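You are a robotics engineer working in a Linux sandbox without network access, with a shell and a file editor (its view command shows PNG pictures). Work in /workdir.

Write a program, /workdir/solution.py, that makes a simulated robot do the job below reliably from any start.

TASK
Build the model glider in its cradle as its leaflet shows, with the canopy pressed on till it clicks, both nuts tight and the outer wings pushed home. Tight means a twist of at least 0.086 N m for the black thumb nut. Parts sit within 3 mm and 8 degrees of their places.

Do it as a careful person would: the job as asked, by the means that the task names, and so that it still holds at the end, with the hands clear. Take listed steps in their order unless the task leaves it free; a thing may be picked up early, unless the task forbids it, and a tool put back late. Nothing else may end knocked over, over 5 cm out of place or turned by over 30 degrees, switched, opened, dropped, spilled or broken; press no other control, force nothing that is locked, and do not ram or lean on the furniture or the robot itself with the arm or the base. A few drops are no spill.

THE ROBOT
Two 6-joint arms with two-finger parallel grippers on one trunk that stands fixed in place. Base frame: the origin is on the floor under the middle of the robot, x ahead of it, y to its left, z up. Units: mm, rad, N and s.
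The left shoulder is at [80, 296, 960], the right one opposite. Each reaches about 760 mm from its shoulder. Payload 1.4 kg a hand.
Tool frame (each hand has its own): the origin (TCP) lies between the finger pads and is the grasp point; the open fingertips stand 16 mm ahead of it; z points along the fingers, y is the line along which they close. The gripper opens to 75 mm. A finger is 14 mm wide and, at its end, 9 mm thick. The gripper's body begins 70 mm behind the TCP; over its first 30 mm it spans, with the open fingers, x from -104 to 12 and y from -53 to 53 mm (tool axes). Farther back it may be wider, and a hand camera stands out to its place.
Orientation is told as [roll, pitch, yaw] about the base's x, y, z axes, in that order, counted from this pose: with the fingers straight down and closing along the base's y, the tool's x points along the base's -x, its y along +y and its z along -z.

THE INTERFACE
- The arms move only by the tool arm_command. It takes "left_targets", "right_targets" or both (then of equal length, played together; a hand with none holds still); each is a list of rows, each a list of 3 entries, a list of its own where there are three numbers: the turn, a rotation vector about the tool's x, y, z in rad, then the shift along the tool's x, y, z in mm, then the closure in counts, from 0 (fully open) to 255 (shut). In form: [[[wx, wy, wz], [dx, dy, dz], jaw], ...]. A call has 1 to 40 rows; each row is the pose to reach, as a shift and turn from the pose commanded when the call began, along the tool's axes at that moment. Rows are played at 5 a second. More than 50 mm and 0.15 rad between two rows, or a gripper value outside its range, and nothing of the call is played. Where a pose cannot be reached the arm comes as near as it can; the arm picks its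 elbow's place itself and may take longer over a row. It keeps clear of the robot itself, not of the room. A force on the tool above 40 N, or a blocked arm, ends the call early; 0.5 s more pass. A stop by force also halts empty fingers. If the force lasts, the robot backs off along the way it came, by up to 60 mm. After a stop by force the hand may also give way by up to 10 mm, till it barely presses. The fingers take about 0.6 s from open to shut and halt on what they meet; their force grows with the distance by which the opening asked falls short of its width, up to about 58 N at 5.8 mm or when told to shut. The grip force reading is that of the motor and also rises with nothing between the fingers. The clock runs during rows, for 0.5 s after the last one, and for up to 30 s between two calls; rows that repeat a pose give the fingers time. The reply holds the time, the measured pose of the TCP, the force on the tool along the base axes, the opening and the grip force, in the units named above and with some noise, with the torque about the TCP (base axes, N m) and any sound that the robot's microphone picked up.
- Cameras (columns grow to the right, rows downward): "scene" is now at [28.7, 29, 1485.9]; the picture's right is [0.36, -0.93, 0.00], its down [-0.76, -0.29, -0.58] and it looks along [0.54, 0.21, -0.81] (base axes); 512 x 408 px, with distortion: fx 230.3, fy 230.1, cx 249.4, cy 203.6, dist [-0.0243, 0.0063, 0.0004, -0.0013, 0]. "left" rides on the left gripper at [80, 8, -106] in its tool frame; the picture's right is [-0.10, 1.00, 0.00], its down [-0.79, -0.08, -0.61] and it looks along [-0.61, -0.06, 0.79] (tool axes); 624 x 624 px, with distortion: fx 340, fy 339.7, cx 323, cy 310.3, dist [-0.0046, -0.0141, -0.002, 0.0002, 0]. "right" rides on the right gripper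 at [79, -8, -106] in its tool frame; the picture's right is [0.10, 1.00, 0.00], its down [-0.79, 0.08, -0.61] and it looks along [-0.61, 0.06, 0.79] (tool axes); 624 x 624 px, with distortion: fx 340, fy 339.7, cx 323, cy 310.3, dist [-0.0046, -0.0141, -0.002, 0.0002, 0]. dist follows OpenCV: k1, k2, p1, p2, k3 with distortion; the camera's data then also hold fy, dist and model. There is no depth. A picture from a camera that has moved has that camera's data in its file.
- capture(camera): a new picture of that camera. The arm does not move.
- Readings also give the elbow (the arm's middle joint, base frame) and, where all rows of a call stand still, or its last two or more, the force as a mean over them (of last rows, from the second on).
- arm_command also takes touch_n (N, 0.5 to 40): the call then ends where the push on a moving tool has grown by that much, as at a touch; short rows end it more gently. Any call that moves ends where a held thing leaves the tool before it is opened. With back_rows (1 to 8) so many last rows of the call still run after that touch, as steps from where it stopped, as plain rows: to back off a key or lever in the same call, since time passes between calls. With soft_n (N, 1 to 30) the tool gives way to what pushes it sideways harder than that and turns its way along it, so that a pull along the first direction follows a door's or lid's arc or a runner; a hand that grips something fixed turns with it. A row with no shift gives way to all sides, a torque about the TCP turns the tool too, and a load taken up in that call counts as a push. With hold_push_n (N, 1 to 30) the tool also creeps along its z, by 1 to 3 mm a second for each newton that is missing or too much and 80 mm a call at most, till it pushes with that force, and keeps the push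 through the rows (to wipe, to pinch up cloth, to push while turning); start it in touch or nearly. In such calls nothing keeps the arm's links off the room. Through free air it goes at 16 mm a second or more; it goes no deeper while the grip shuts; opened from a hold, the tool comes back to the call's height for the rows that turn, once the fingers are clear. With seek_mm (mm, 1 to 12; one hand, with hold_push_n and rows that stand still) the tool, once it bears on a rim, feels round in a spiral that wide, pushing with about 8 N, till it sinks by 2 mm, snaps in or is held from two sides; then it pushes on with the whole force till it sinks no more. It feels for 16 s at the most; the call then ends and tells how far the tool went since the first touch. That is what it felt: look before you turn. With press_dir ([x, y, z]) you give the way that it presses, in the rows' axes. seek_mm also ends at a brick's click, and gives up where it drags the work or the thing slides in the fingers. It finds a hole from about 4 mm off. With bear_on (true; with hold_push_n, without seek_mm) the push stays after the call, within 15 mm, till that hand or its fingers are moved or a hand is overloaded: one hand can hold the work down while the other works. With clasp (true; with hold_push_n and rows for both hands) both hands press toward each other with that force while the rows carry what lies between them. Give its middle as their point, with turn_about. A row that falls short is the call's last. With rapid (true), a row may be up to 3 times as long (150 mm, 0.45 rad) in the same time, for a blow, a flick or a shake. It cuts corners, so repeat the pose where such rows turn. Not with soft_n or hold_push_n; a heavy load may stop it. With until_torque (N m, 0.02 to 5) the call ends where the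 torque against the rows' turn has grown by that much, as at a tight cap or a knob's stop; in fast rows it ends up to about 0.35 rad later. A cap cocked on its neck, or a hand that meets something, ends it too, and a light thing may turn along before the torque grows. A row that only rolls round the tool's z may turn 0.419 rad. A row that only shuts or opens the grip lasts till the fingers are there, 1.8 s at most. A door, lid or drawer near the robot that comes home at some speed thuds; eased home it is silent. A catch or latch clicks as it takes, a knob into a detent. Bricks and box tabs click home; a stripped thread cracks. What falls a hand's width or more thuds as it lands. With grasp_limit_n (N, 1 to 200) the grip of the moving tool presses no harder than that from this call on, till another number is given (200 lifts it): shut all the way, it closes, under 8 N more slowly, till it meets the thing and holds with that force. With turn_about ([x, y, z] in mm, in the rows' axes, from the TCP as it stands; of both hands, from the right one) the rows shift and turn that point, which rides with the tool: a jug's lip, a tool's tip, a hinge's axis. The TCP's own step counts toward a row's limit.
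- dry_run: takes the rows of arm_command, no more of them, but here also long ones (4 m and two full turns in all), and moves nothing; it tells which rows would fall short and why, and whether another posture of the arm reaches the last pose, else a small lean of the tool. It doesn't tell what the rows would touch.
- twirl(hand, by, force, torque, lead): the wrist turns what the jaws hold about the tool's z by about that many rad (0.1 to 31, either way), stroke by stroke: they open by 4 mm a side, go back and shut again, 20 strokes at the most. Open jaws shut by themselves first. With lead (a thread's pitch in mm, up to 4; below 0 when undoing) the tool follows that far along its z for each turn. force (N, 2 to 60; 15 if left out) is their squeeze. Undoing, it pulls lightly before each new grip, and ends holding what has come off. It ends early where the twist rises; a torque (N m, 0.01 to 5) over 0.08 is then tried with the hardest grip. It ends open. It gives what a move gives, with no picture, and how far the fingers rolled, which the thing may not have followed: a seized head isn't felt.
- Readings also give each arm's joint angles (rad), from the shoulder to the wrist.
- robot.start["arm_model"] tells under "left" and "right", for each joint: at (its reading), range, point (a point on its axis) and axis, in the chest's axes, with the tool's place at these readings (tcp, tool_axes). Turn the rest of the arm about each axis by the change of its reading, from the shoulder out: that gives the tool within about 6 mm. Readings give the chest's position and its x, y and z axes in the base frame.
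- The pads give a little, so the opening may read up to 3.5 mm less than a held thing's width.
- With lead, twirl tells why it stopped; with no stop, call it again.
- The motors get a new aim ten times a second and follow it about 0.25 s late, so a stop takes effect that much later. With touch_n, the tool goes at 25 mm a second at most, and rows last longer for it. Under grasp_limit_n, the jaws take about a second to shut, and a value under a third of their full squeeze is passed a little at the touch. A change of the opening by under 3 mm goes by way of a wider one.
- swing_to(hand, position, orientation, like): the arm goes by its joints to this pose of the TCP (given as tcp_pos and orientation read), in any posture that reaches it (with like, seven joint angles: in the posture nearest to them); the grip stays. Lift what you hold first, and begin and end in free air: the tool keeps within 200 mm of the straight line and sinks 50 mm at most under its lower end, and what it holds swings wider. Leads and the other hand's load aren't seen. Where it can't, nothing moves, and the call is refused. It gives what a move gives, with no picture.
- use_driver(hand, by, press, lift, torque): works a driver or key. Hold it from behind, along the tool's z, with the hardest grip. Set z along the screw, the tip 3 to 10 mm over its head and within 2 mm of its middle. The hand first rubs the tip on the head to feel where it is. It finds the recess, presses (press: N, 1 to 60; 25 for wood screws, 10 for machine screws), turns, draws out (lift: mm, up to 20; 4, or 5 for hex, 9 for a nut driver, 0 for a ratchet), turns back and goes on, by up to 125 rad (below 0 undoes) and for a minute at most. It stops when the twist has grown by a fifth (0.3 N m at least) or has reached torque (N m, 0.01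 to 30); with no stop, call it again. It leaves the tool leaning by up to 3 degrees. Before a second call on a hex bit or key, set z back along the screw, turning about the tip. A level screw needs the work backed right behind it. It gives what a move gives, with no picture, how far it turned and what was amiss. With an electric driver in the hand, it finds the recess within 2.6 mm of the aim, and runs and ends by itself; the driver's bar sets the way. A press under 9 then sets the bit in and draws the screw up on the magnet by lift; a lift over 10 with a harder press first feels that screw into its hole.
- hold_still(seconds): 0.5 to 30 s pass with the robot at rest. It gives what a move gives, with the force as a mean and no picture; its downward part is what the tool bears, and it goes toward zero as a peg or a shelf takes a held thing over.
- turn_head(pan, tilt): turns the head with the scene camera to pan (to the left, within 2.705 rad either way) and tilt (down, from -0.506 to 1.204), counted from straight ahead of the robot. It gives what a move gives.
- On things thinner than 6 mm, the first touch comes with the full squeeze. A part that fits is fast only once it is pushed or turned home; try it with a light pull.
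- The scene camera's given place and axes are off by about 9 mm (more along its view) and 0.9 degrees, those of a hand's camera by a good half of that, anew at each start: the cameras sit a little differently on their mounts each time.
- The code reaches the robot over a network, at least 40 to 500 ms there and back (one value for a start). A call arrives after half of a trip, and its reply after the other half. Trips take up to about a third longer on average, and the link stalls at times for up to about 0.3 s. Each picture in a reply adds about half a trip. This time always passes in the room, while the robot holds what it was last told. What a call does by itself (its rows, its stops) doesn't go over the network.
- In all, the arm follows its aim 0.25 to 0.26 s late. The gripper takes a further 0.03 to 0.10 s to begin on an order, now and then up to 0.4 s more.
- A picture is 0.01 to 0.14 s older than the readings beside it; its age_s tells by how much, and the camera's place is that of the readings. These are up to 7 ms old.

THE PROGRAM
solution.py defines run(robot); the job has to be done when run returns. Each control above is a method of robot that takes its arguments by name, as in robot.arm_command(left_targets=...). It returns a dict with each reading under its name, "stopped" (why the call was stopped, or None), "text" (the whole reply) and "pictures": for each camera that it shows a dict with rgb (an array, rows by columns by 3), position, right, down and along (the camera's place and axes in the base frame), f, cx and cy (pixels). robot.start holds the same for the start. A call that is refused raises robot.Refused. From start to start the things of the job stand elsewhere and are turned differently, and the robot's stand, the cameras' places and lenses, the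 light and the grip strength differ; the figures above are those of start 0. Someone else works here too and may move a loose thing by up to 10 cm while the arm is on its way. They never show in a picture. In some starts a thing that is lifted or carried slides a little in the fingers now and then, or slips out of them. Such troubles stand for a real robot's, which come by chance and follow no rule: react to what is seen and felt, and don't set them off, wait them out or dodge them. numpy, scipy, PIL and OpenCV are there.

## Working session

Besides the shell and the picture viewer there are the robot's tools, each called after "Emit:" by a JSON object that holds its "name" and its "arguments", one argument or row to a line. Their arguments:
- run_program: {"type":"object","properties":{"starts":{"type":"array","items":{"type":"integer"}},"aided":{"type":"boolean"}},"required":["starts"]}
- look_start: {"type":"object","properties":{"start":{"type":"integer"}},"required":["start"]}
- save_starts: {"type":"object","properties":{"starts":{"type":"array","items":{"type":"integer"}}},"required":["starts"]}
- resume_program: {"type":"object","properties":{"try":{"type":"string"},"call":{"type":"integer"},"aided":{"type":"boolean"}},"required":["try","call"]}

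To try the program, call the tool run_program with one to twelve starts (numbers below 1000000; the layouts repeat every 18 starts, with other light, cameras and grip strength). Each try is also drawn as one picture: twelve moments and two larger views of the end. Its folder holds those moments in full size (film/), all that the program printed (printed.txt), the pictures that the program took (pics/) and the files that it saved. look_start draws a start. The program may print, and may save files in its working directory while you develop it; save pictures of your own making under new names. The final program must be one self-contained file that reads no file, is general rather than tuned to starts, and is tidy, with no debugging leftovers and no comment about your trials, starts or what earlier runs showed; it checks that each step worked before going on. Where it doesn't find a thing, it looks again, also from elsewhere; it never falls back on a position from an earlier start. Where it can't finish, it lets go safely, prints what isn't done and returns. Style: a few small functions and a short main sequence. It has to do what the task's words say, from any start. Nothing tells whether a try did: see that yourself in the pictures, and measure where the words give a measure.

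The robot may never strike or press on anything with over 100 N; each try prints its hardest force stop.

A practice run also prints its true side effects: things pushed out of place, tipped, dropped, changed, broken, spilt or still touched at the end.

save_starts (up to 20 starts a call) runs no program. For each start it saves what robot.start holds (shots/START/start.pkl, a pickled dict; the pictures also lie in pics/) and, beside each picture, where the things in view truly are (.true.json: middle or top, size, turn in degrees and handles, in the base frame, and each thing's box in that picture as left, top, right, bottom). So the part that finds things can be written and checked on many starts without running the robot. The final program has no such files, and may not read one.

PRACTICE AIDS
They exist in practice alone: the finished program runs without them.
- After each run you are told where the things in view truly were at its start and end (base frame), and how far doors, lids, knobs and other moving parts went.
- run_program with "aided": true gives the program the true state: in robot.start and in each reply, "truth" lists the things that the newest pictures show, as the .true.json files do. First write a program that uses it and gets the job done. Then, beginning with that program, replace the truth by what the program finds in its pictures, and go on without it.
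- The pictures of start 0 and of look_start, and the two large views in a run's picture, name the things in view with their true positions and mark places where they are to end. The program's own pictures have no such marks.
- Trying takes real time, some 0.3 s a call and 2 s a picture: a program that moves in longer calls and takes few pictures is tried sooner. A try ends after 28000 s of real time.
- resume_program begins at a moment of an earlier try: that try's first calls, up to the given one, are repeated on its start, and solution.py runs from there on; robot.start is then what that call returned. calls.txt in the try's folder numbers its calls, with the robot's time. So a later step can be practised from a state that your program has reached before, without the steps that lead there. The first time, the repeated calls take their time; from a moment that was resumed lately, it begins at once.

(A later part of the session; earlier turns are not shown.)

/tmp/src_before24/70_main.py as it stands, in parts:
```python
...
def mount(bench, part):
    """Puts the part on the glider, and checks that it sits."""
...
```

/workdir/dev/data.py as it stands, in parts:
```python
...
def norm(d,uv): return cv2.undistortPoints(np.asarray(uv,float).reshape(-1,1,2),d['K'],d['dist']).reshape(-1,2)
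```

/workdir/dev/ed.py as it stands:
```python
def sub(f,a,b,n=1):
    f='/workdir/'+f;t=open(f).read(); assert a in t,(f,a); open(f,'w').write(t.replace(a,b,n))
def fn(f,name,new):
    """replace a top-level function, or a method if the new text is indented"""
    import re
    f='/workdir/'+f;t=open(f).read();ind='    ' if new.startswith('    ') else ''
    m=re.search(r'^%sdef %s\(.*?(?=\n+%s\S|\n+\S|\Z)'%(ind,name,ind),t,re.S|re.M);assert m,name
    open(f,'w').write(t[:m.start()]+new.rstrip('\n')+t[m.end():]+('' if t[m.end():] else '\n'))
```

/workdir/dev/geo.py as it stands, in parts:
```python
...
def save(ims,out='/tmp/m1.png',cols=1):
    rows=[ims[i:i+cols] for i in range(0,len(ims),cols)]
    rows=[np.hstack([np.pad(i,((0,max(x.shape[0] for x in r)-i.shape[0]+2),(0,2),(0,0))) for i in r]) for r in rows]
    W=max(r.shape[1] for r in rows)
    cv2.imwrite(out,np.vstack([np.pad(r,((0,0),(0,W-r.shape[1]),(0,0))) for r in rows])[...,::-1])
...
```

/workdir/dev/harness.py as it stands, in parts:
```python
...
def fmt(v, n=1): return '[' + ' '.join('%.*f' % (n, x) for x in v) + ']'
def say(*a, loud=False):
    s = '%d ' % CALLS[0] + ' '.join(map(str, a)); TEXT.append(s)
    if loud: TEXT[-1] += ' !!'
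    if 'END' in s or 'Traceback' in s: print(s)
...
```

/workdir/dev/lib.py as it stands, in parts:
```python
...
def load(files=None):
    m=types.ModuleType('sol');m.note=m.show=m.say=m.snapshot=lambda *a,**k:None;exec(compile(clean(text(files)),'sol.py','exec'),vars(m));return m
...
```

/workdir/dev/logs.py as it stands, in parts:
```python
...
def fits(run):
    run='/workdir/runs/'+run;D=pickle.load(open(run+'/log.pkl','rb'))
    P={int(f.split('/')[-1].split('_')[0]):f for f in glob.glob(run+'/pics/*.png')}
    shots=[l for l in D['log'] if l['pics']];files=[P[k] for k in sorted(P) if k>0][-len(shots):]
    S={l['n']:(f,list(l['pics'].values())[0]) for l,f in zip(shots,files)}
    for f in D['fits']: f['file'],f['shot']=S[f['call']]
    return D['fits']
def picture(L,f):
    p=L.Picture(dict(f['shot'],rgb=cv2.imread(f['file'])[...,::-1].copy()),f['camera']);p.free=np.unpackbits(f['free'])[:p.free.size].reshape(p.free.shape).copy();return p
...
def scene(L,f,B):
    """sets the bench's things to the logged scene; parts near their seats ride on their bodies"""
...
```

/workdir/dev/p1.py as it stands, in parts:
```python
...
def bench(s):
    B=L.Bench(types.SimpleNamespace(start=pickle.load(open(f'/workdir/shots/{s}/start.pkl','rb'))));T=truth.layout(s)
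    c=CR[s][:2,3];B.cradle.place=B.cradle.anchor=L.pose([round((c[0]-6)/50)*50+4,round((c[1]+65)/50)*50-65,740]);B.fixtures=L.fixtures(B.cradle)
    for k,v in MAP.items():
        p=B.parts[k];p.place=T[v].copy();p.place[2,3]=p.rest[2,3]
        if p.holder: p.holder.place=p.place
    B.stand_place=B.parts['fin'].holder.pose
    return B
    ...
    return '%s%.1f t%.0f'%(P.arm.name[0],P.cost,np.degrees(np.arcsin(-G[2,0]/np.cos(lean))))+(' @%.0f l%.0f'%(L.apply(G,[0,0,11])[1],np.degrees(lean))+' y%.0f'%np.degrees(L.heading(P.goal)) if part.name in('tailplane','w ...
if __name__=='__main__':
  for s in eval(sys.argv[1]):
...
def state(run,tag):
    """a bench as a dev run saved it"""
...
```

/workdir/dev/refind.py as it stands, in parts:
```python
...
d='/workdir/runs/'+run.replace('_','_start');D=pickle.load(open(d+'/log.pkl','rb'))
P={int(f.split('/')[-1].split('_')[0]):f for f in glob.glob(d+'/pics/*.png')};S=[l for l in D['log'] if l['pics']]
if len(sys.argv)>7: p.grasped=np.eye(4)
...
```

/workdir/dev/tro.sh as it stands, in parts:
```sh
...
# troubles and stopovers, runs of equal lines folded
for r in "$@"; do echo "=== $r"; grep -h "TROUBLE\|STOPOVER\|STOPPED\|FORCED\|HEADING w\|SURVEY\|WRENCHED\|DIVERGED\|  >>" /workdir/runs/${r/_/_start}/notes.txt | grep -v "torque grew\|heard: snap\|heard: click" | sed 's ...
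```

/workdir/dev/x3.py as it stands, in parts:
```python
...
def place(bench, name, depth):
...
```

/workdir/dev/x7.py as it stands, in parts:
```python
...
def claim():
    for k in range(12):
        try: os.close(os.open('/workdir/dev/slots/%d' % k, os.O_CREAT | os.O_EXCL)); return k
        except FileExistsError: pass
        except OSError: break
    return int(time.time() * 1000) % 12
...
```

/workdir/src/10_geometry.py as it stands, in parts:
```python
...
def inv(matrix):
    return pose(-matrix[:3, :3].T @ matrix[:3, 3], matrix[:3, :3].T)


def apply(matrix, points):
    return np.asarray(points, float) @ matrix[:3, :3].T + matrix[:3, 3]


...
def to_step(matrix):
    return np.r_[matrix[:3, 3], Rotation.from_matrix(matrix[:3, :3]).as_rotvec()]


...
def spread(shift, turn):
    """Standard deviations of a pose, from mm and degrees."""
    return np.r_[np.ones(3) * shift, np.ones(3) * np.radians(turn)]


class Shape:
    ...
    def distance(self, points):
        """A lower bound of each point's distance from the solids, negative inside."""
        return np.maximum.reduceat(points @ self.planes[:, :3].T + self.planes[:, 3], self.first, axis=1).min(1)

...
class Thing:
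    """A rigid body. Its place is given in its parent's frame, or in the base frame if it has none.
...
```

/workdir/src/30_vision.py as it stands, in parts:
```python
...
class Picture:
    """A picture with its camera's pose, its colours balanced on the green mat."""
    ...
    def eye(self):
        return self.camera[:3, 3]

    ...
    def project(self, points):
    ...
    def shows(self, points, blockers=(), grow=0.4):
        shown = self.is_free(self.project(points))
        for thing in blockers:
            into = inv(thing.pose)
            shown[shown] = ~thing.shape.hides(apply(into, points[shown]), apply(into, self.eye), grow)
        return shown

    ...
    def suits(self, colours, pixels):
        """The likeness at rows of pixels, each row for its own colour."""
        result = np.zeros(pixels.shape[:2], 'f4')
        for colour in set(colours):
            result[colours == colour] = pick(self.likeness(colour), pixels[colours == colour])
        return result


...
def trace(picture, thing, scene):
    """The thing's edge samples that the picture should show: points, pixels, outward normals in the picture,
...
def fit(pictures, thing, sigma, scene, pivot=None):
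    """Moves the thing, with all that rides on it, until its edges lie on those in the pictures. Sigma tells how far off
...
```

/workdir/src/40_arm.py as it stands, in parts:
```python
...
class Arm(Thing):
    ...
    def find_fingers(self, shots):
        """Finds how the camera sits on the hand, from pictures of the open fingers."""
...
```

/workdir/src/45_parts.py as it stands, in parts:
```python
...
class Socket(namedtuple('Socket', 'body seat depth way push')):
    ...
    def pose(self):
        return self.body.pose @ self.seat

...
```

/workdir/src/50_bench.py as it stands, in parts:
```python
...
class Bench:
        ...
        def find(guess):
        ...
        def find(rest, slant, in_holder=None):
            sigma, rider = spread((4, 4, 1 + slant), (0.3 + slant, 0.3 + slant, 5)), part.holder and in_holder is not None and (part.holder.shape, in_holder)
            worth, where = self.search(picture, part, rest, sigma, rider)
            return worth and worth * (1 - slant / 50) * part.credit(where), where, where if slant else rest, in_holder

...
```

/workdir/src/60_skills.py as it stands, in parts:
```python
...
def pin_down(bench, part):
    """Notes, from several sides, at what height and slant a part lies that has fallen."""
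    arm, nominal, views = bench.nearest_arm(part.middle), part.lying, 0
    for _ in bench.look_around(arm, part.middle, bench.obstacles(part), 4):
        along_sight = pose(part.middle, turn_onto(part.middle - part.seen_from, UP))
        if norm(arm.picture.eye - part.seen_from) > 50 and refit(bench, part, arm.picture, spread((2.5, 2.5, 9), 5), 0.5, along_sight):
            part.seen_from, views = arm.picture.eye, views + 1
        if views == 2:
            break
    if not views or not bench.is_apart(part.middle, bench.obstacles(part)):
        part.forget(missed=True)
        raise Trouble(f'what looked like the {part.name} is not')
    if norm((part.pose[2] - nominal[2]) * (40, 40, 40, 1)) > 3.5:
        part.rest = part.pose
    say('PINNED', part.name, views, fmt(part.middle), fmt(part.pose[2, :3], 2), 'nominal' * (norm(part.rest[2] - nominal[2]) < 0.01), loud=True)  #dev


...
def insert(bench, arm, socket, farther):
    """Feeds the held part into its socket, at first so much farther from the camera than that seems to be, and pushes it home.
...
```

```bash
cd /workdir; for s in $(seq 150 161); do echo "== $s $(grep -h 'SKIP forced' runs/031_start$s/notes.txt | cut -c14-60)"; grep -h "TROUBLE\|STOPPED\|DROPPING\|TIPPING\|PINNED\|Error\|SURVEY" runs/031_start$s/notes.txt | sed 's/ !!//; s/TROUBLE/T/; s/SKIP //; s/neither arm can bring the .* to its seat/NOPLAN/; s/the //g' | cut -c1-75 | head -16 | tr '\n' '|'; echo; done
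```

```text
== 150  ['pod*', 'canopy'] !!
55 SURVEY batter 1.06 fin 1.10|265 DROPPING canopy|267 T canopy forced drop|277 SURVEY canopy 0.99|    say('PINNED', part.name, views, fmt(part.middle), fmt(part.pose[2, :3],|TypeError: can't multiply sequence by non-int of type 'numpy.bool'|
== 151  ['pod*', 'wing nut'] !!
56 SURVEY batter 0.98 weight 1.09|371 T tailplane tailplane does not go in|489 DROPPING wing nut|491 T wing nut forced drop|501 SURVEY wing n 0.95|    say('PINNED', part.name, views, fmt(part.middle), fmt(part.pose[2, :3],|TypeError: can't multiply sequence by non-int of type 'numpy.bool'|
== 152  ['pod*', 'tailplane'] !!
53 SURVEY batter 0.96 canopy 1.04 fin 0.98 pod 0.97|109 T battery something is in way of right hand|245 DROPPING tailplane|247 T tailplane forced drop|249 SURVEY |    say('PINNED', part.name, views, fmt(part.middle), fmt(part.pose[2, :3],|TypeError: can't multiply sequence by non-int of type 'numpy.bool'|
== 153  ['pod*', 'battery'] !!
52 SURVEY batter 0.99 fin 1.04 pod 1.05|138 DROPPING battery|140 T battery forced drop|142 SURVEY |    say('PINNED', part.name, views, fmt(part.middle), fmt(part.pose[2, :3],|TypeError: can't multiply sequence by non-int of type 'numpy.bool'|
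== 154  ['weight', 'red wing'] !!
50 SURVEY batter 1.01 canopy 1.01 fin 1.04 pod 0.98|194 DROPPING weight|196 T weight forced drop|767 DROPPING red wing|769 T red wing forced drop|771 SURVEY red wi 1.05|    say('PINNED', part.name, views, fmt(part.middle), fmt(part.pose[2, :3],|TypeError: can't multiply sequence by non-int of type 'numpy.bool'|
== 155  ['pod*', 'tail nut'] !!
55 SURVEY batter 1.09 weight 1.05 tailpl 0.99 fin 1.04|128 T battery battery lies elsewhere|130 T battery battery lies elsewhere|471 DROPPING tail nut|473 T tail nut forced drop|475 SURVEY |    say('PINNED', part.name, views, fmt(part.middle), fmt(part.pose[2, :3],|TypeError: can't multiply sequence by non-int of type 'numpy.bool'|
== 156  ['pod', 'red wing'] !!
54 SURVEY fusela 1.05 weight 1.04 fin 0.98 red wi 0.95|874 DROPPING pod|875 T pod forced drop|954 SURVEY pod 0.80|959 T pod what looked like pod is not|1039 SURVEY pod 0.72|1039 T pod pod could not be found|1039 STOPPED pod pod could not be found|1112 DROPPING red wing|1114 T red wing forced drop|1116 SURVEY red wi 1.10|    say('PINNED', part.name, views, fmt(part.middle), fmt(part.pose[2, :3],|TypeError: can't multiply sequence by non-int of type 'numpy.bool'|
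== 157  ['pod*', 'weight'] !!
55 SURVEY tailpl 0.99 fin 1.02 red wi 0.97|224 DROPPING weight|226 T weight forced drop|228 SURVEY weight 1.10|    say('PINNED', part.name, views, fmt(part.middle), fmt(part.pose[2, :3],|TypeError: can't multiply sequence by non-int of type 'numpy.bool'|
== 158  ['pod*', 'green wing'] !!
54 SURVEY fusela 1.04 batter 1.05 weight 1.03 tailpl 0.99|633 TIPPING|659 T pod pod lies elsewhere|702 T pod fingers missed pod|715 SURVEY pod 0.96|    say('PINNED', part.name, views, fmt(part.middle), fmt(part.pose[2, :3],|TypeError: can't multiply sequence by non-int of type 'numpy.bool'|
== 159  ['tailplane'] !!
55 SURVEY batter 1.02 weight 1.01 fin 1.08|84 T tail nut tail nut lies elsewhere|285 DROPPING tailplane|287 T tailplane forced drop|307 SURVEY |    say('PINNED', part.name, views, fmt(part.middle), fmt(part.pose[2, :3],|TypeError: can't multiply sequence by non-int of type 'numpy.bool'|
== 160  ['wing centre'] !!
52 SURVEY batter 1.03 weight 0.98 wing n 0.96 tail n 1.02 fin 1.00 pod 0.99|164 T weight weight lies elsewhere|299 DROPPING wing centre|301 T wing centre forced drop|303 SURVEY |    say('PINNED', part.name, views, fmt(part.middle), fmt(part.pose[2, :3],|TypeError: can't multiply sequence by non-int of type 'numpy.bool'|
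== 161  ['canopy', 'green wing'] !!
57 SURVEY batter 1.01 weight 0.96 tailpl 1.00 fin 1.08 red wi 1.04|71 T fuselage fuselage does not sit in fingers as it should|97 T fuselage fingers missed fuselage|103 SURVEY fusela 1.09|    say('PINNED', part.name, views, fmt(part.middle), fmt(part.pose[2, :3],|TypeError: can't multiply sequence by non-int of type 'numpy.bool'|
```

```bash
cd /workdir && export OMP_NUM_THREADS=1; python3 - <<'EOF'
import sys; sys.path.insert(0,'/workdir/dev')
from ed import sub
sub('src/60_skills.py',"'nominal' * (norm(part.rest[2] - nominal[2]) < 0.01)","'nominal' * bool(norm(part.rest[2] - nominal[2]) < 0.01)")
EOF
cat dev/tr.py | head -20; f(){ awk -v a=$2 -v b=$3 '$1>=a && $1<=b' runs/031_start$1/notes.txt | grep -E "$4" | cut -c1-${5:-150}; }; echo 154; f 154 194 204 'FIT weight|SEATED|TROUB|STATE'; python3 dev/tr.py 031_154 190 204 weight; echo; f 154 715 760 'PECK|SEATED|TROUB|PLAN'; python3 dev/tr.py 031_154 715 765 'green outer'
```

```text
"""tr.py RUN_START FROM TO name [step]: true centre/yaw/tilt of all things with that name, call by call (only changes)"""
import sys,pickle
D=pickle.load(open('/workdir/runs/'+sys.argv[1].replace('_','_start')+'/log.pkl','rb'));a,b=map(int,sys.argv[2:4]);last=None;out=[]
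for e in D['log']:
    if a<=e['n']<=b:
        c=[t for t in e['rep'].get('truth') or [] if sys.argv[4] in t['name'] and ('holder' in sys.argv[4] or 'holder' not in t['name'])]
        s=' '.join('(%d,%d,%d y%d t%d)'%(*t['centre'],t['yaw'],t['tilt']) for t in c)
        if s and s!=last: out.append('%d%s'%(e['n'],s));last=s
print(' '.join(out))
154
194 FIT weight q0.77 at [351.9 178.7 769.9] [-1.7 -0.5 -119.5] moved [-0.4 -0.0 -0.1] [-1.1 0.8 -0.0]
196 TROUBLE weight forced drop !!
197 FIT weight q0.68 at [342.9 126.9 783.8] [1.0 -2.2 -0.9] moved [-1.5 -0.9 -3.0] [1.6 -2.5 0.0]
197 SEATED? weight 0.68 [-0.9 -0.6 -3.0 1.6 -2.5 -0.0] !!
199 FIT weight q0.73 at [343.0 127.3 785.1] [-1.1 -1.8 -0.9] moved [-1.1 0.6 -1.7] [-1.0 -1.8 0.0]
199 SEATED? weight 0.73 [-0.7 0.4 -1.7 -1.0 -1.8 0.0] !!
200 FIT weight q0.72 at [342.7 127.6 785.1] [-1.2 -1.8 -0.9] moved [-1.1 0.6 -1.6] [-1.0 -1.8 0.0]
200 SEATED? weight 0.72 [-0.7 0.4 -1.6 -0.9 -1.8 0.0] !!
200 STATE weight t=644 cpu=65
190(350,182,752 y-104 t0) 191(350,181,752 y-104 t0) 192(348,182,757 y-104 t1) 193(350,181,782 y-104 t0) 195(350,156,827 y-104 t8) 196(315,246,747 y-132 t90)

731 PECK green wing [2.9 -0.1 0.5] st 0 left 29.5  !!
733 PECK green wing [-0.3 -0.0 0.2] st 0 left 25.6  !!
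735 PECK green wing [-0.3 -0.0 0.4] st 0 left 22.3  !!
737 PECK green wing [-0.4 0.0 -0.2] st 0 left 17.9  !!
739 PECK green wing [-0.4 0.1 -0.7] st 0 left 12.4  !!
741 PECK green wing [-0.3 -0.0 0.3] st 0 left 7.6  !!
743 PECK green wing [-0.2 -0.1 0.6] st 0 left 2.3  !!
745 PECK green wing [-0.1 -0.1 1.0] st 0 left -0.5  !!
747 PECK green wing [-0.3 -0.1 1.2] st 1 left -0.2  !!
749 PECK green wing [0.0 -0.0 0.3] st 2 left -0.2  !!
755 SEATED? green wing 0.94 [0.1 -0.1 0.8 -1.1 0.5 -0.0] !!
755 PLAN red wing left 1.8 [0 -37 13 -4 -4 -89]  !!
715(358,332,763 y-124 t0) 723(356,332,770 y-124 t1) 724(356,332,794 y-124 t1) 726(370,226,860 y-90 t7) 728(440,291,860 y-90 t7) 729(441,293,836 y-90 t7) 730(443,289,835 y-90 t7) 732(439,285,834 y-90 t7) 734(440,281,834 y-90 t7) 736(439,277,833 y-90 t7) 738(439,272,832 y-90 t7) 740(439,267,831 y-90 t7) 742(439,262,831 y-90 t7) 744(440,258,832 y-90 t7) 746(439,258,832 y-90 t8) 748(440,257,835 y-90 t9) 750(440,258,835 y-90 t9) 751(440,262,823 y-91 t2)
```

```bash
cd /workdir && export OMP_NUM_THREADS=1; f(){ awk -v a=$2 -v b=$3 '$1>=a && $1<=b' runs/031_start$1/notes.txt | grep -E "$4" | cut -c1-${5:-150}; }; echo 161; f 161 57 108 'FIT fus|shut|TROUB|PLAN|lift|>>' 170; python3 dev/tr.py 031_161 57 108 'white fus'
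```

```text
161
57 FIT fuselage q1.15 at [420.3 -375.5 755.4] [0.1 0.2 -1.3] moved [0.0 0.0 0.0] [0.0 0.0 0.0]
57 PLAN fuselage right 1.2 [15 0 30 0 -25 0]  !!
59 FIT fuselage q0.90 at [418.9 -375.2 755.1] [-0.6 -0.2 -1.2] moved [-1.6 0.8 -0.7] [-0.6 -0.2 0.1]
62 FIT fuselage q0.78 at [418.3 -374.7 756.2] [-0.0 0.2 -1.2] moved [-0.4 0.2 0.0] [-0.0 0.2 -0.0]
68 shut 35.6 r z785.5 err [-0.5 -0.4 -0.7] rot [0.1 0.1 -0.1] lag [-0.4 0.2 -1.9] F [-2 2 0] T [0.02 -0.08 -0.03] dj [2 5 1 -3 -4 2] w34.6
69 lift r z790.3 err [-3.3 -0.2 -3.3] rot [0.0 0.8 -0.1] lag [3.8 -0.1 5.2] F [2 1 -2] T [-0.03 -0.01 -0.04] dj [3 -10 -5 -1 -1 2] w34.6
70 lift r z813.8 err [-2.9 1.0 -1.8] rot [0.1 0.6 0.1] lag [4.9 -0.7 5.8] F [0 -1 -1] T [-0.01 -0.01 0.01] dj [1 -8 -11 1 1 2] w34.6
71 FIT fuselage q0.30 at [416.8 -373.8 785.0] [-0.8 -0.1 -0.8] moved [1.1 1.2 1.2] [-0.8 -0.9 0.4]
71 FIT fuselage q0.30 at [418.3 -373.1 784.0] [0.6 0.8 -0.8] moved [3.1 1.2 -0.7] [0.6 0.0 0.4]
71 FIT fuselage q0.23 at [410.5 -372.8 784.3] [2.6 9.4 -2.4] moved [-1.9 -1.0 0.3] [2.1 -5.7 -1.6]
71 FIT fuselage q0.24 at [420.5 -374.3 787.1] [-0.9 -8.3 -3.0] moved [3.1 -1.4 1.9] [-0.5 5.3 -1.9]
71 FIT fuselage q0.45 at [412.4 -374.5 797.1] [1.4 29.3 -1.2] moved [4.3 -0.9 0.8] [1.0 -0.1 -0.4]
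71 FIT fuselage q0.27 at [425.7 -373.4 780.2] [3.5 -21.8 -1.0] moved [3.6 -1.4 -2.0] [3.7 6.0 1.2]
71 FIT fuselage q0.23 at [411.6 -375.1 807.1] [1.5 49.7 1.5] moved [3.5 1.7 -0.7] [1.8 3.1 1.9]
71 FIT fuselage q0.30 at [445.9 -374.8 775.9] [0.4 -42.5 -0.9] moved [13.1 -0.7 -2.0] [0.7 2.6 0.6]
71 FIT fuselage q0.26 at [416.9 -372.7 781.2] [2.6 2.3 -2.6] moved [2.2 -1.2 4.8] [2.5 1.5 -1.4]
71 FIT fuselage q0.30 at [416.4 -372.2 778.7] [2.7 10.4 -1.3] moved [6.8 0.7 3.4] [2.4 -4.7 -0.5]
71 FIT fuselage q0.25 at [424.3 -373.7 770.9] [1.4 -9.6 0.0] moved [3.7 0.9 -3.5] [1.4 4.0 1.4]
71 FIT fuselage q0.33 at [402.0 -374.6 786.5] [0.3 35.5 0.2] moved [-2.1 0.8 -7.8] [0.3 6.1 1.3]
71 FIT fuselage q0.27 at [443.3 -374.4 770.7] [1.6 -26.7 -1.2] moved [12.3 -1.2 0.8] [1.9 1.1 0.5]
71 FIT fuselage q0.14 at [402.4 -374.5 789.5] [1.2 35.3 1.2] moved [6.2 1.6 4.0] [1.4 -11.3 1.7]
71 FIT fuselage q0.29 at [447.4 -374.9 773.4] [-0.6 -41.3 -0.7] moved [8.7 0.2 2.0] [-0.2 3.8 0.5]
71 FIT fuselage q0.37 at [414.4 -374.3 762.5] [0.8 0.1 -0.1] moved [-1.1 0.6 -1.5] [0.7 -0.6 1.1]
71 FIT fuselage q0.27 at [411.4 -375.2 762.5] [-1.0 5.8 -0.5] moved [2.8 0.0 1.8] [-1.2 -9.3 0.8]
71 FIT fuselage q0.33 at [424.0 -374.5 762.3] [0.4 -9.5 -2.9] moved [0.8 -2.0 -2.4] [0.7 4.0 -1.6]
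71 FIT fuselage q0.27 at [403.9 -372.8 777.6] [1.0 25.6 -2.2] moved [5.6 -0.3 3.0] [0.3 -3.8 -1.2]
71 FIT fuselage q0.20 at [427.3 -374.9 761.7] [-0.5 -27.5 -1.7] moved [-9.3 -0.6 1.2] [-0.1 0.3 -0.5]
71 FIT fuselage q0.00 at [392.4 -373.7 790.6] [0.6 46.6 -1.0] moved [0.0 0.0 0.0] [0.0 0.0 0.0]
71 FIT fuselage q0.29 at [451.6 -375.4 767.4] [-0.4 -38.8 -1.0] moved [8.3 -0.4 1.7] [0.1 6.3 0.3]
71 TROUBLE fuselage the fuselage does not sit in the fingers as it should !!
72 lift r z820.0 err [-2.5 0.7 -1.8] rot [0.2 0.6 -0.0] lag [4.6 -1.0 6.2] F [-0 0 -2] T [-0.03 -0.03 0.02] dj [-0 -11 -8 -2 2 4] w34.6
73 lift r z842.3 err [-2.0 0.4 -1.5] rot [0.2 0.6 -0.0] lag [3.4 -0.9 5.7] F [-1 0 -2] T [-0.01 0.02 -0.03] dj [-0 -12 -4 -4 2 4] w34.6
75 FIT fuselage q0.32 at [415.4 -373.2 790.3] [-0.1 -0.5 -0.8] moved [1.3 1.2 1.7] [-0.1 -1.2 0.4]
75 FIT fuselage q0.28 at [418.1 -373.4 789.9] [-0.2 -2.6 -1.8] moved [2.8 0.1 3.4] [-0.2 -3.2 -0.6]
75 FIT fuselage q0.25 at [406.0 -372.5 790.8] [0.5 10.1 -1.4] moved [-4.5 0.9 1.0] [0.2 -4.8 -0.3]
75 FIT fuselage q0.23 at [414.0 -373.4 794.4] [-0.4 -6.3 -2.4] moved [-0.4 -0.4 2.1] [0.0 7.3 -1.2]
75 FIT fuselage q0.22 at [411.5 -374.0 800.8] [-0.2 29.6 -0.2] moved [5.1 0.9 -0.9] [-0.3 0.4 1.0]
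75 FIT fuselage q0.29 at [423.6 -373.4 783.6] [3.2 -19.9 -1.1] moved [4.9 -1.5 -5.3] [3.5 8.1 1.0]
75 FIT fuselage q0.25 at [410.0 -374.8 812.1] [1.5 49.6 1.5] moved [3.5 1.7 -0.8] [1.8 3.2 1.9]
75 FIT fuselage q0.31 at [441.6 -374.3 784.3] [0.5 -43.7 -0.8] moved [9.3 -0.5 1.7] [0.8 1.5 0.8]
75 FIT fuselage q0.24 at [415.9 -373.3 785.3] [0.4 2.0 -2.8] moved [2.9 -1.1 4.2] [0.4 1.3 -1.5]
75 FIT fuselage q0.33 at [419.5 -373.3 783.6] [0.8 9.5 -1.7] moved [11.4 -0.3 4.1] [0.5 -5.5 -0.6]
75 FIT fuselage q0.25 at [422.4 -373.6 777.0] [1.2 -10.8 -0.1] moved [2.7 0.8 -1.4] [1.3 2.9 1.3]
75 FIT fuselage q0.23 at [396.2 -374.2 794.7] [0.4 35.7 -0.3] moved [-6.2 0.3 -4.9] [0.3 6.4 0.7]
75 FIT fuselage q0.23 at [429.3 -374.4 776.9] [0.6 -26.6 0.1] moved [0.2 0.5 1.8] [0.6 1.4 1.5]
75 FIT fuselage q0.25 at [399.1 -374.3 795.8] [0.7 35.8 0.4] moved [4.4 0.8 4.6] [0.6 -10.7 1.2]
75 FIT fuselage q0.28 at [448.6 -375.3 775.9] [-1.6 -41.1 -0.9] moved [11.8 0.2 -0.8] [-1.0 4.1 -0.1]
75 FIT fuselage q0.39 at [412.7 -374.3 767.6] [0.3 -0.0 -0.1] moved [-1.2 0.6 -1.5] [0.3 -0.6 1.1]
75 FIT fuselage q0.29 at [409.1 -374.2 768.7] [0.4 4.9 -0.6] moved [1.8 -0.0 3.8] [0.2 -10.0 0.5]
75 FIT fuselage q0.37 at [421.6 -374.0 766.9] [0.7 -8.2 -2.5] moved [1.1 -1.6 -4.2] [1.1 5.4 -1.1]
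75 FIT fuselage q0.29 at [404.7 -372.8 780.8] [0.8 25.1 -2.1] moved [8.1 -0.3 1.6] [0.1 -4.1 -1.0]
75 FIT fuselage q0.26 at [436.7 -374.6 771.1] [0.1 -26.7 -1.5] moved [2.7 -0.7 4.9] [0.4 1.3 -0.1]
75 FIT fuselage q0.00 at [390.7 -373.5 795.7] [0.6 46.5 -1.0] moved [0.0 0.0 0.0] [0.0 0.0 0.0]
75 FIT fuselage q0.29 at [450.5 -374.4 771.5] [1.2 -38.1 -0.4] moved [9.5 -0.4 0.4] [1.3 7.1 1.4]
83 lift r z792.5 err [-1.7 0.5 -1.4] rot [0.1 0.4 -0.1] lag [2.3 -1.3 3.8] F [0 -0 -1] T [-0.02 -0.05 0.02] dj [-2 -7 -6 3 1 1] w45.7
84 lift r z816.2 err [-0.2 0.3 0.3] rot [0.0 0.1 0.0] lag [1.8 -1.7 3.7] F [-1 1 -1] T [-0.04 -0.05 0.01] dj [-4 -7 -4 2 2 3] w45.7
86 FIT fuselage q0.87 at [419.1 -381.6 755.7] [-0.3 -0.2 -0.5] moved [0.8 -5.2 -0.1] [-0.3 -0.2 0.8]
86 PLAN fuselage right 1.3 [17 0 30 0 -15 0]  !!
88 FIT fuselage q0.90 at [419.6 -380.8 756.5] [-0.4 0.2 -0.3] moved [0.7 1.0 0.3] [-0.4 0.2 0.2]
91 FIT fuselage q0.85 at [420.0 -380.9 756.9] [-0.5 0.1 -0.3] moved [0.3 -0.1 0.8] [-0.5 0.1 -0.0]
97 shut 35.6 r z789.8 err [2.1 0.3 3.0] rot [-0.1 -0.6 -0.1] lag [-2.9 0.3 -5.4] F [-1 -0 2] T [0.05 -0.03 0.00] dj [0 11 5 -3 -1 3] w28.1
97 TROUBLE fuselage the fingers missed the fuselage !!
99 lift r z792.0 err [-2.5 0.3 -3.6] rot [0.2 0.9 -0.0] lag [2.2 -0.6 4.9] F [-1 0 -2] T [0.00 -0.04 0.02] dj [1 -13 1 -3 -3 0] w39.1
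100 lift r z818.9 err [-0.1 -0.4 1.3] rot [-0.0 -0.3 -0.0] lag [1.5 -0.1 2.7] F [2 -1 -0] T [0.00 0.04 -0.03] dj [2 -2 -9 8 -3 -0] w39.1
103 FIT fuselage q1.09 at [422.3 -387.9 755.6] [0.3 0.2 0.9] moved [0.0 0.0 0.0] [0.0 0.0 0.0]
106 FIT fuselage q0.85 at [421.9 -389.3 755.9] [0.6 0.4 0.6] moved [-0.2 -2.0 0.2] [0.3 0.2 -0.3]
108 FIT fuselage q0.83 at [422.6 -389.0 757.4] [0.0 0.6 0.8] moved [0.8 0.8 1.3] [-0.6 0.2 0.2]
57(499,-374,783 y-91 t0) 68(499,-380,784 y-90 t2) 69(495,-380,787 y-90 t2) 70(496,-380,812 y-90 t2) 72(493,-379,818 y-90 t2) 73(494,-379,840 y-90 t2) 74(494,-379,817 y-90 t2) 76(496,-380,784 y-90 t2) 77(496,-380,785 y-90 t2) 78(498,-380,785 y-90 t2) 79(499,-381,785 y-90 t2) 80(498,-380,784 y-90 t2) 82(498,-380,783 y-90 t0) 97(501,-385,784 y-89 t2) 98(501,-386,783 y-89 t0)
```

```bash
cd /workdir && export OMP_NUM_THREADS=1; cat > dev/mounts.py <<'EOF'
"""mounts.py GLOB: camera mounts found, relative to the rated ones"""
import sys,glob,pickle; sys.path.insert(0,'/workdir/dev')
import p1,numpy as np
L=p1.L
for f in sorted(glob.glob('/workdir/runs/%s/state_surveyed.pkl'%sys.argv[1])):
    st=pickle.load(open(f,'rb'));print(f[14:26],*['%s %s n%d'%(k[0],(L.to_step(a['mount']@L.inv(a['rated_mount']))*(1,1,1,57.3,57.3,57.3)).round(1),len(a['sightings'])) for k,a in st['arms'].items()])
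EOF
python3 dev/mounts.py '031_*'; cat > /tmp/v1.py <<'EOF'
import sys,glob,pickle,cv2; sys.path.insert(0,'/workdir/dev')
import p1,logs,numpy as np
from geo import save
L=p1.L;B=p1.state('031_161','surveyed');arm=B.arms[1];ims=[];F=logs.fits('031_start161')
D=pickle.load(open('/workdir/runs/031_start161/log.pkl','rb'))['log']
for c in (59,62,71):
    f=[f for f in F if f['call']==c][0];pic=logs.picture(L,f);im=pic.rgb.astype('u1').copy()
    w=[e['rep']['right_width'] for e in D if e['n']<c and 'right_width' in e['rep']][-1]
    arm.place=f['camera']@L.inv(arm.mount)
    for s,g in arm.fingers.items(): g.place=L.pose((0,s*w/2,0))
    pic.free[:]=1
    for g in arm.fingers.values():
        for q in L.trace(pic,g,[])[1]: cv2.circle(im,tuple(q.round().astype(int).tolist()),0,(255,255,0))
    for q in f['uv']: cv2.circle(im,tuple(q.round().astype(int).tolist()),0,(255,0,255))
    ims.append(im[::-1,::-1][130:].copy())
save(ims,'/tmp/m1.png',3)
EOF
python3 /tmp/v1.py
```

```text
031_start150 l [-2.7  2.6 -0.1 -0.1 -0.4 -0.2] n6 r [ 1.4  2.8  2.1 -0.5  0.6 -0.5] n6
031_start151 l [ 3.7  6.4 -5.2  0.3  0.6  0.6] n6 r [ 0.2  1.1 -1.9  0.3  0.6 -0.3] n6
031_start152 l [ 0.2  5.2 -3.1 -0.2 -0.1 -0.2] n6 r [-4.9 -0.8 -0.8 -0.4 -0.1 -0.1] n6
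031_start153 l [ 1.2  1.8  0.2  0.2 -0.1  0.6] n6 r [-3.5  5.1  2.9 -0.3  0.2  0.2] n6
031_start154 l [ 3.7 -0.   3.6  0.1  0.2 -0. ] n6 r [ 7.3 -7.6 -9.9 -0.2  0.5  0.4] n6
031_start155 l [-5.4  1.6  3.2  0.4 -0.5 -0.4] n6 r [ 1.  -0.7 -3.5 -0.1  0.1  0. ] n6
031_start156 l [-0.7  2.6 -5.4  0.  -0.1  0.2] n6 r [ 3.2  4.1 -3.5  0.3  0.3 -0.1] n6
031_start157 l [-4.6 -3.1 -4.   0.3  0.   0.4] n6 r [-2.2  5.3  0.7 -0.3 -0.2 -0.9] n6
031_start158 l [ 2.1  7.6 -1.9  0.   0.3  0.3] n6 r [ 2.4  3.  -4.5  0.6  0.1 -0.7] n6
031_start159 l [-2.3  3.5  2.3  0.1 -0.1  0.4] n6 r [-2.6 -2.1  4.4 -0.2  0.   0.6] n6
031_start160 l [ 1.4  3.8 -4.3  0.1  0.2 -0. ] n6 r [-9.5  8.8  6.2 -0.4 -0.3  0.1] n6
031_start161 l [-3.1  0.8  0.5  0.3 -0.4  1. ] n6 r [-2.1 -4.3 -7.8  0.5  0.2 -0.3] n6
```

View /tmp/m1.png

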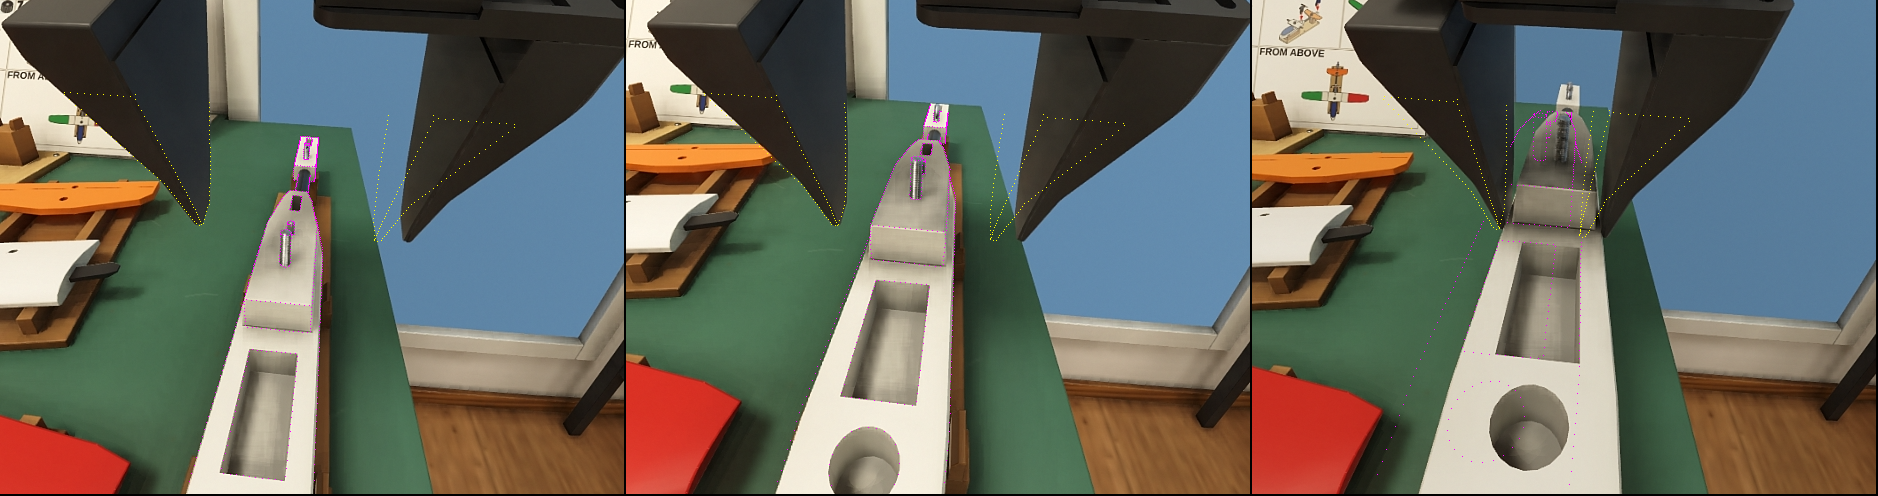

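```bash
cd /workdir && export OMP_NUM_THREADS=1; cat > dev/fingers.py <<'EOF'
"""fingers.py GLOB k: supports of the finger fit from several first guesses"""
import sys,glob,pickle,cv2,time; sys.path.insert(0,'/workdir/dev')
import p1,numpy as np
L=p1.L
def load(d):
    D=pickle.load(open(d+'/log.pkl','rb'));P={int(f.split('/')[-1].split('_')[0]):f for f in glob.glob(d+'/pics/*.png')};S=[l for l in D['log'] if l['pics']]
    out={'left':[],'right':[]}
    for l,f in zip(S,[P[k] for k in sorted(P) if k>0][-len(S):]):
        (c,shot),=l['pics'].items()
        if c in out and len(out[c])<6: out[c].append(dict(shot,rgb=cv2.imread(f)[...,::-1].copy()))
    return out
def trial(arm,shots,mount,shift):
    pictures=[L.Picture(s,mount) for s in shots]
    one=L.Thing('finger',arm.fingers[1].shape,arm.fingers[1].place);other=L.Thing('finger',arm.fingers[-1].shape,L.inv(one.place)@arm.fingers[-1].place,one)
    one.place=L.pose(shift)@one.place
    for s in (4,1): q=L.fit(pictures,one,L.spread(s,0.4),[one,other],mount)
    return q,arm.fingers[1].place@L.inv(one.pose)@mount
if __name__=='__main__':
  for d in sorted(glob.glob('/workdir/runs/%s'%sys.argv[1]))[int(sys.argv[2])::2]:
    B=p1.state(d[14:].replace('start',''),'surveyed');S=load(d);o=[]
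    for a in B.arms:
        for s,g in a.fingers.items(): g.place=L.pose((0,s*37.55,0))
        q0,m0=trial(a,S[a.name][:4],a.mount,(0,0,0))
        R=[trial(a,S[a.name][:4],a.rated_mount,sh) for sh in [(0,0,0),*(7*np.eye(3)),*(-7*np.eye(3))]]
        q,m=max(R,key=lambda r:r[0]);off=lambda m:(L.to_step(m@L.inv(a.rated_mount))[:3]).round().astype(int)
        o.append('%s %.2f best %.2f d%.1f %s n%d'%(a.name[0],q0,q,np.linalg.norm((m-a.mount)[:3,3]),off(m),sum(np.linalg.norm((r[1]-m)[:3,3])<1.5 for r in R)))
    print(d[14:].replace('start',''),' | '.join(o),flush=True)
EOF
(timeout 500 python3 dev/fingers.py '03[01]_*' 0 > /tmp/a.txt 2>&1 & timeout 500 python3 dev/fingers.py '03[01]_*' 1 > /tmp/b.txt 2>&1; wait); sort /tmp/a.txt /tmp/b.txt
```

```text
030_138 l 0.77 best 0.77 d0.7 [-3  1  2] n7 | r 0.74 best 0.76 d1.4 [-9 -1  3] n6
030_139 l 0.71 best 0.71 d0.3 [ 0 -6 -2] n7 | r 0.74 best 0.74 d0.3 [-6  2  4] n6
030_140 l 0.73 best 0.73 d0.4 [-3  1 18] n1 | r 0.76 best 0.77 d0.5 [-10   5   2] n1
030_141 l 0.76 best 0.77 d0.1 [  3   6 -14] n4 | r 0.79 best 0.79 d0.3 [ 4 -3 -8] n5
030_142 l 0.69 best 0.69 d0.1 [-1 -2 -2] n7 | r 0.80 best 0.80 d0.5 [-1 -2  5] n7
030_143 l 0.76 best 0.77 d0.3 [-4 -1 -1] n7 | r 0.72 best 0.72 d2.0 [-5  9  9] n4
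030_144 l 0.82 best 0.82 d0.4 [ 3  7 -6] n4 | r 0.68 best 0.68 d0.7 [-3  4  2] n7
030_145 l 0.70 best 0.70 d0.3 [ 4 -1  2] n7 | r 0.66 best 0.66 d0.2 [-1 -1 -7] n7
030_146 l 0.70 best 0.70 d0.4 [ 0  4 -1] n7 | r 0.73 best 0.73 d0.4 [ 12   6 -10] n4
030_147 l 0.75 best 0.75 d0.2 [ 2 -5 -5] n7 | r 0.82 best 0.82 d0.6 [-1  6 -3] n7
030_148 l 0.75 best 0.76 d0.8 [-1 -2  0] n7 | r 0.74 best 0.74 d0.8 [ 0 -6  3] n7
030_149 l 0.77 best 0.77 d0.0 [ 3 -3  1] n7 | r 0.74 best 0.74 d0.4 [-1 -3 -2] n7
031_150 l 0.79 best 0.79 d0.2 [-3  3  0] n7 | r 0.72 best 0.72 d0.4 [2 3 2] n7
031_151 l 0.76 best 0.77 d0.6 [ 4  6 -5] n7 | r 0.74 best 0.74 d0.5 [ 0  1 -2] n7
031_152 l 0.81 best 0.81 d0.8 [ 1  5 -4] n7 | r 0.79 best 0.80 d0.3 [-5 -1 -1] n7
031_153 l 0.77 best 0.77 d0.4 [1 2 0] n7 | r 0.78 best 0.78 d0.5 [-3  5  3] n7
031_154 l 0.82 best 0.82 d0.3 [4 0 3] n7 | r 0.69 best 0.69 d0.3 [  7  -8 -10] n4
031_155 l 0.74 best 0.74 d0.5 [-5  2  3] n7 | r 0.76 best 0.76 d0.2 [ 1 -1 -4] n7
031_156 l 0.72 best 0.72 d0.2 [-1  3 -5] n7 | r 0.73 best 0.73 d0.1 [ 3  4 -3] n7
031_157 l 0.71 best 0.71 d0.0 [-5 -3 -4] n7 | r 0.74 best 0.75 d0.5 [-2  5  1] n3
031_158 l 0.74 best 0.74 d0.1 [ 2  8 -2] n5 | r 0.81 best 0.81 d0.2 [ 2  3 -4] n7
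031_159 l 0.77 best 0.77 d0.1 [-2  3  2] n7 | r 0.79 best 0.79 d0.4 [-2 -2  4] n7
031_160 l 0.69 best 0.69 d0.1 [ 1  4 -4] n7 | r 0.78 best 0.74 d1.0 [-9  9  6] n2
031_161 l 0.73 best 0.73 d0.6 [-3  1  0] n7 | r 0.51 best 0.75 d21.2 [-12   2  10] n2
```

```bash
cd /workdir && export OMP_NUM_THREADS=1; cat > /tmp/e5.py <<'EOF'
import sys; sys.path.insert(0,'/workdir/dev')
from ed import sub,fn
fn('src/40_arm.py','find_fingers','''    def find_fingers(self, shots):
        """Finds how the camera sits on the hand, from pictures of the open fingers."""
        pictures, finds = [Picture(shot, self.mount) for shot in shots], []
        for guess in [(0, 0, 0), *product((8, -8), repeat=3), *13 * np.eye(3), *-13 * np.eye(3)]:
            one = Thing('finger', self.fingers[1].shape, pose(guess) @ self.fingers[1].place)
            other = Thing('finger', self.fingers[-1].shape, inv(self.fingers[1].place) @ self.fingers[-1].place, one)
            for shift in (4, 1):
                support = fit(pictures, one, spread(shift, 0.4), [one, other], self.mount)
            finds.append((support, self.fingers[1].place @ inv(one.pose) @ self.mount))
        say('FINGERS', self.name, fmt(sorted(find[0] for find in finds)[::-3], 2), loud=True)  #dev
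        self.mount = max(finds, key=lambda find: find[0])[1]
''')
EOF
python3 /tmp/e5.py; cat > /tmp/f5.py <<'EOF'
import sys,time; sys.path.insert(0,'/workdir/dev')
import fingers,p1,numpy as np
L=p1.L;L.fmt=lambda v,n=1:np.round(v,n);L.say=lambda *a,**k:print(a[2],end=' ')
for run,k in eval(sys.argv[1]):
    B=p1.state(run,'surveyed');a=B.arms[k];S=fingers.load('/workdir/runs/'+run.replace('_','_start'))[a.name];old=a.mount;a.mount=a.rated_mount;t0=time.time()
    for s,g in a.fingers.items(): g.place=L.pose((0,s*37.55,0))
    for sh in (S[:1],S):
        a.find_fingers(sh);print(L.to_step(a.mount@L.inv(a.rated_mount))[:3].round(1),end=' ')
    print(run,'d%.1f %.0fs'%(np.linalg.norm((old-a.mount)[:3,3]),time.time()-t0))
EOF
(python3 /tmp/f5.py "[('031_161',1),('030_140',0),('030_140',1),('031_150',0)]" > /tmp/a.txt & python3 /tmp/f5.py "[('031_160',1),('030_141',0),('030_146',1),('030_143',1)]" > /tmp/b.txt; wait); cat /tmp/a.txt /tmp/b.txt
cat > /tmp/s1.py <<'EOF'
import sys,glob,re; sys.path.insert(0,'/workdir/dev')
import p1,logs,numpy as np
L=p1.L
def top(pic,p,B):
    s=p.shape;up=(s.skin_normal[:,2]>0.5)&(s.distance(s.skin)>-0.2)&(s.skin_colour!='');X=L.apply(p.pose,s.skin[up]);sh=pic.shows(X,[t for t in B.things if t is not p])
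    return pic.suits(s.skin_colour[up][sh],pic.project(X[sh])[:,None]).mean() if sh.any() else -1
R={}
for d in sorted(glob.glob('/workdir/runs/03[01]_*')):
    run=d.split('/')[-1];F=logs.fits(run)
    for l in open(d+'/notes.txt'):
        m=re.match(r'(\d+) SEATED\? ([a-z ]+) ([\d.]+)',l)
        if m:
            f=[f for f in F if f['at']==int(m[1]) and f['name']==m[2]][-1];B=logs.scene(L,f,p1.bench(0));p=B.parts[m[2]];pic=logs.picture(L,f)
            R.setdefault(m[2],[]).append((round(float(top(pic,p,B)),2),run[-3:],m[3]))
for k,v in R.items(): print(k,sorted(v)[:6],len(v))
EOF
python3 /tmp/s1.py | tr -d "' "
```

```text
[0.79 0.76 0.52 0.46 0.3 ] [-11.4   2.3   9.9] [0.75 0.75 0.75 0.75 0.34] [-11.6   2.5  10.3] 031_161 d22.1 7s
[0.73 0.5  0.47 0.45 0.36] [-2.9  0.6 17.7] [0.74 0.74 0.73 0.73 0.33] [-2.7  0.6 17.6] 030_140 d0.5 7s
[0.84 0.82 0.53 0.44 0.36] [-9.5  5.5  2.5] [0.75 0.74 0.74 0.74 0.48] [-9.6  5.4  2.5] 030_140 d0.5 7s
[0.83 0.83 0.82 0.82 0.33] [-2.4  2.5 -0.7] [0.83 0.82 0.82 0.81 0.81] [-2.5  2.5 -0.3] 031_150 d0.8 9s
[0.85 0.85 0.47 0.43 0.3 ] [-9.3  8.7  5.7] [0.77 0.77 0.77 0.73 0.44] [-9.3  8.8  5.7] 031_160 d1.0 8s
[0.75 0.74 0.46 0.38 0.25] [  2.9   5.6 -14. ] [0.77 0.77 0.77 0.77 0.77] [  3.1   5.5 -14.3] 030_141 d0.7 8s
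[0.84 0.84 0.84 0.4  0.31] [11.6  6.1 -9.6] [0.76 0.76 0.76 0.76 0.76] [11.6  6.1 -9.7] 030_146 d0.3 8s
[0.76 0.76 0.49 0.34 0.28] [-4.6  8.8  8.8] [0.74 0.72 0.72 0.72 0.71] [-4.4  8.9  8.2] 030_143 d1.7 8s
fuselage[(0.12,149,0.00),(0.13,149,0.00),(0.15,149,0.00),(0.56,144,0.59),(0.73,150,0.75),(0.75,148,0.77)]26
battery[(0.22,152,0.81),(0.25,140,0.81),(0.25,158,0.80),(0.26,138,0.87),(0.27,142,0.85),(0.27,159,0.81)]21
weight[(-1.0,148,0.00),(0.08,148,0.60),(0.08,148,0.60),(0.08,148,0.61),(0.08,148,0.61),(0.08,148,0.62)]53
canopy[(0.42,143,0.54),(0.47,138,0.57),(0.49,146,0.55),(0.49,154,0.64),(0.52,145,0.53),(0.55,144,0.62)]18
tailplane[(0.0,144,0.00),(0.0,144,0.00),(0.0,144,0.00),(0.0,144,0.00),(0.0,144,0.00),(0.0,144,0.00)]39
wingcentre[(0.67,142,0.78),(0.71,138,0.79),(0.74,145,0.82),(0.78,155,0.80),(0.79,143,0.81),(0.79,156,0.77)]14
wingnut[(-1.0,142,0.00),(0.07,142,0.00),(0.11,142,0.00),(0.21,142,0.00),(0.24,142,0.00),(0.29,142,0.00)]25
tailnut[(-1.0,142,0.00),(0.0,142,0.00),(0.0,142,0.00),(0.0,142,0.00),(0.0,142,0.00),(0.0,142,0.00)]47
fin[(0.17,139,0.79),(0.24,143,0.90),(0.29,141,0.71),(0.33,138,0.55),(0.37,147,0.84),(0.38,146,0.95)]11
pod[(0.36,146,0.72),(0.47,146,0.73),(0.47,147,0.69),(0.51,138,0.80),(0.55,146,0.90),(0.57,145,0.75)]10
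greenwing[(0.82,138,0.89),(0.83,145,0.92),(0.84,141,0.89),(0.85,154,0.94),(0.86,146,0.89),(0.86,156,0.87)]9
redwing[(0.68,138,0.93),(0.69,145,0.55),(0.7,141,0.95),(0.72,140,0.96),(0.72,146,0.90),(0.88,147,0.86)]6
```

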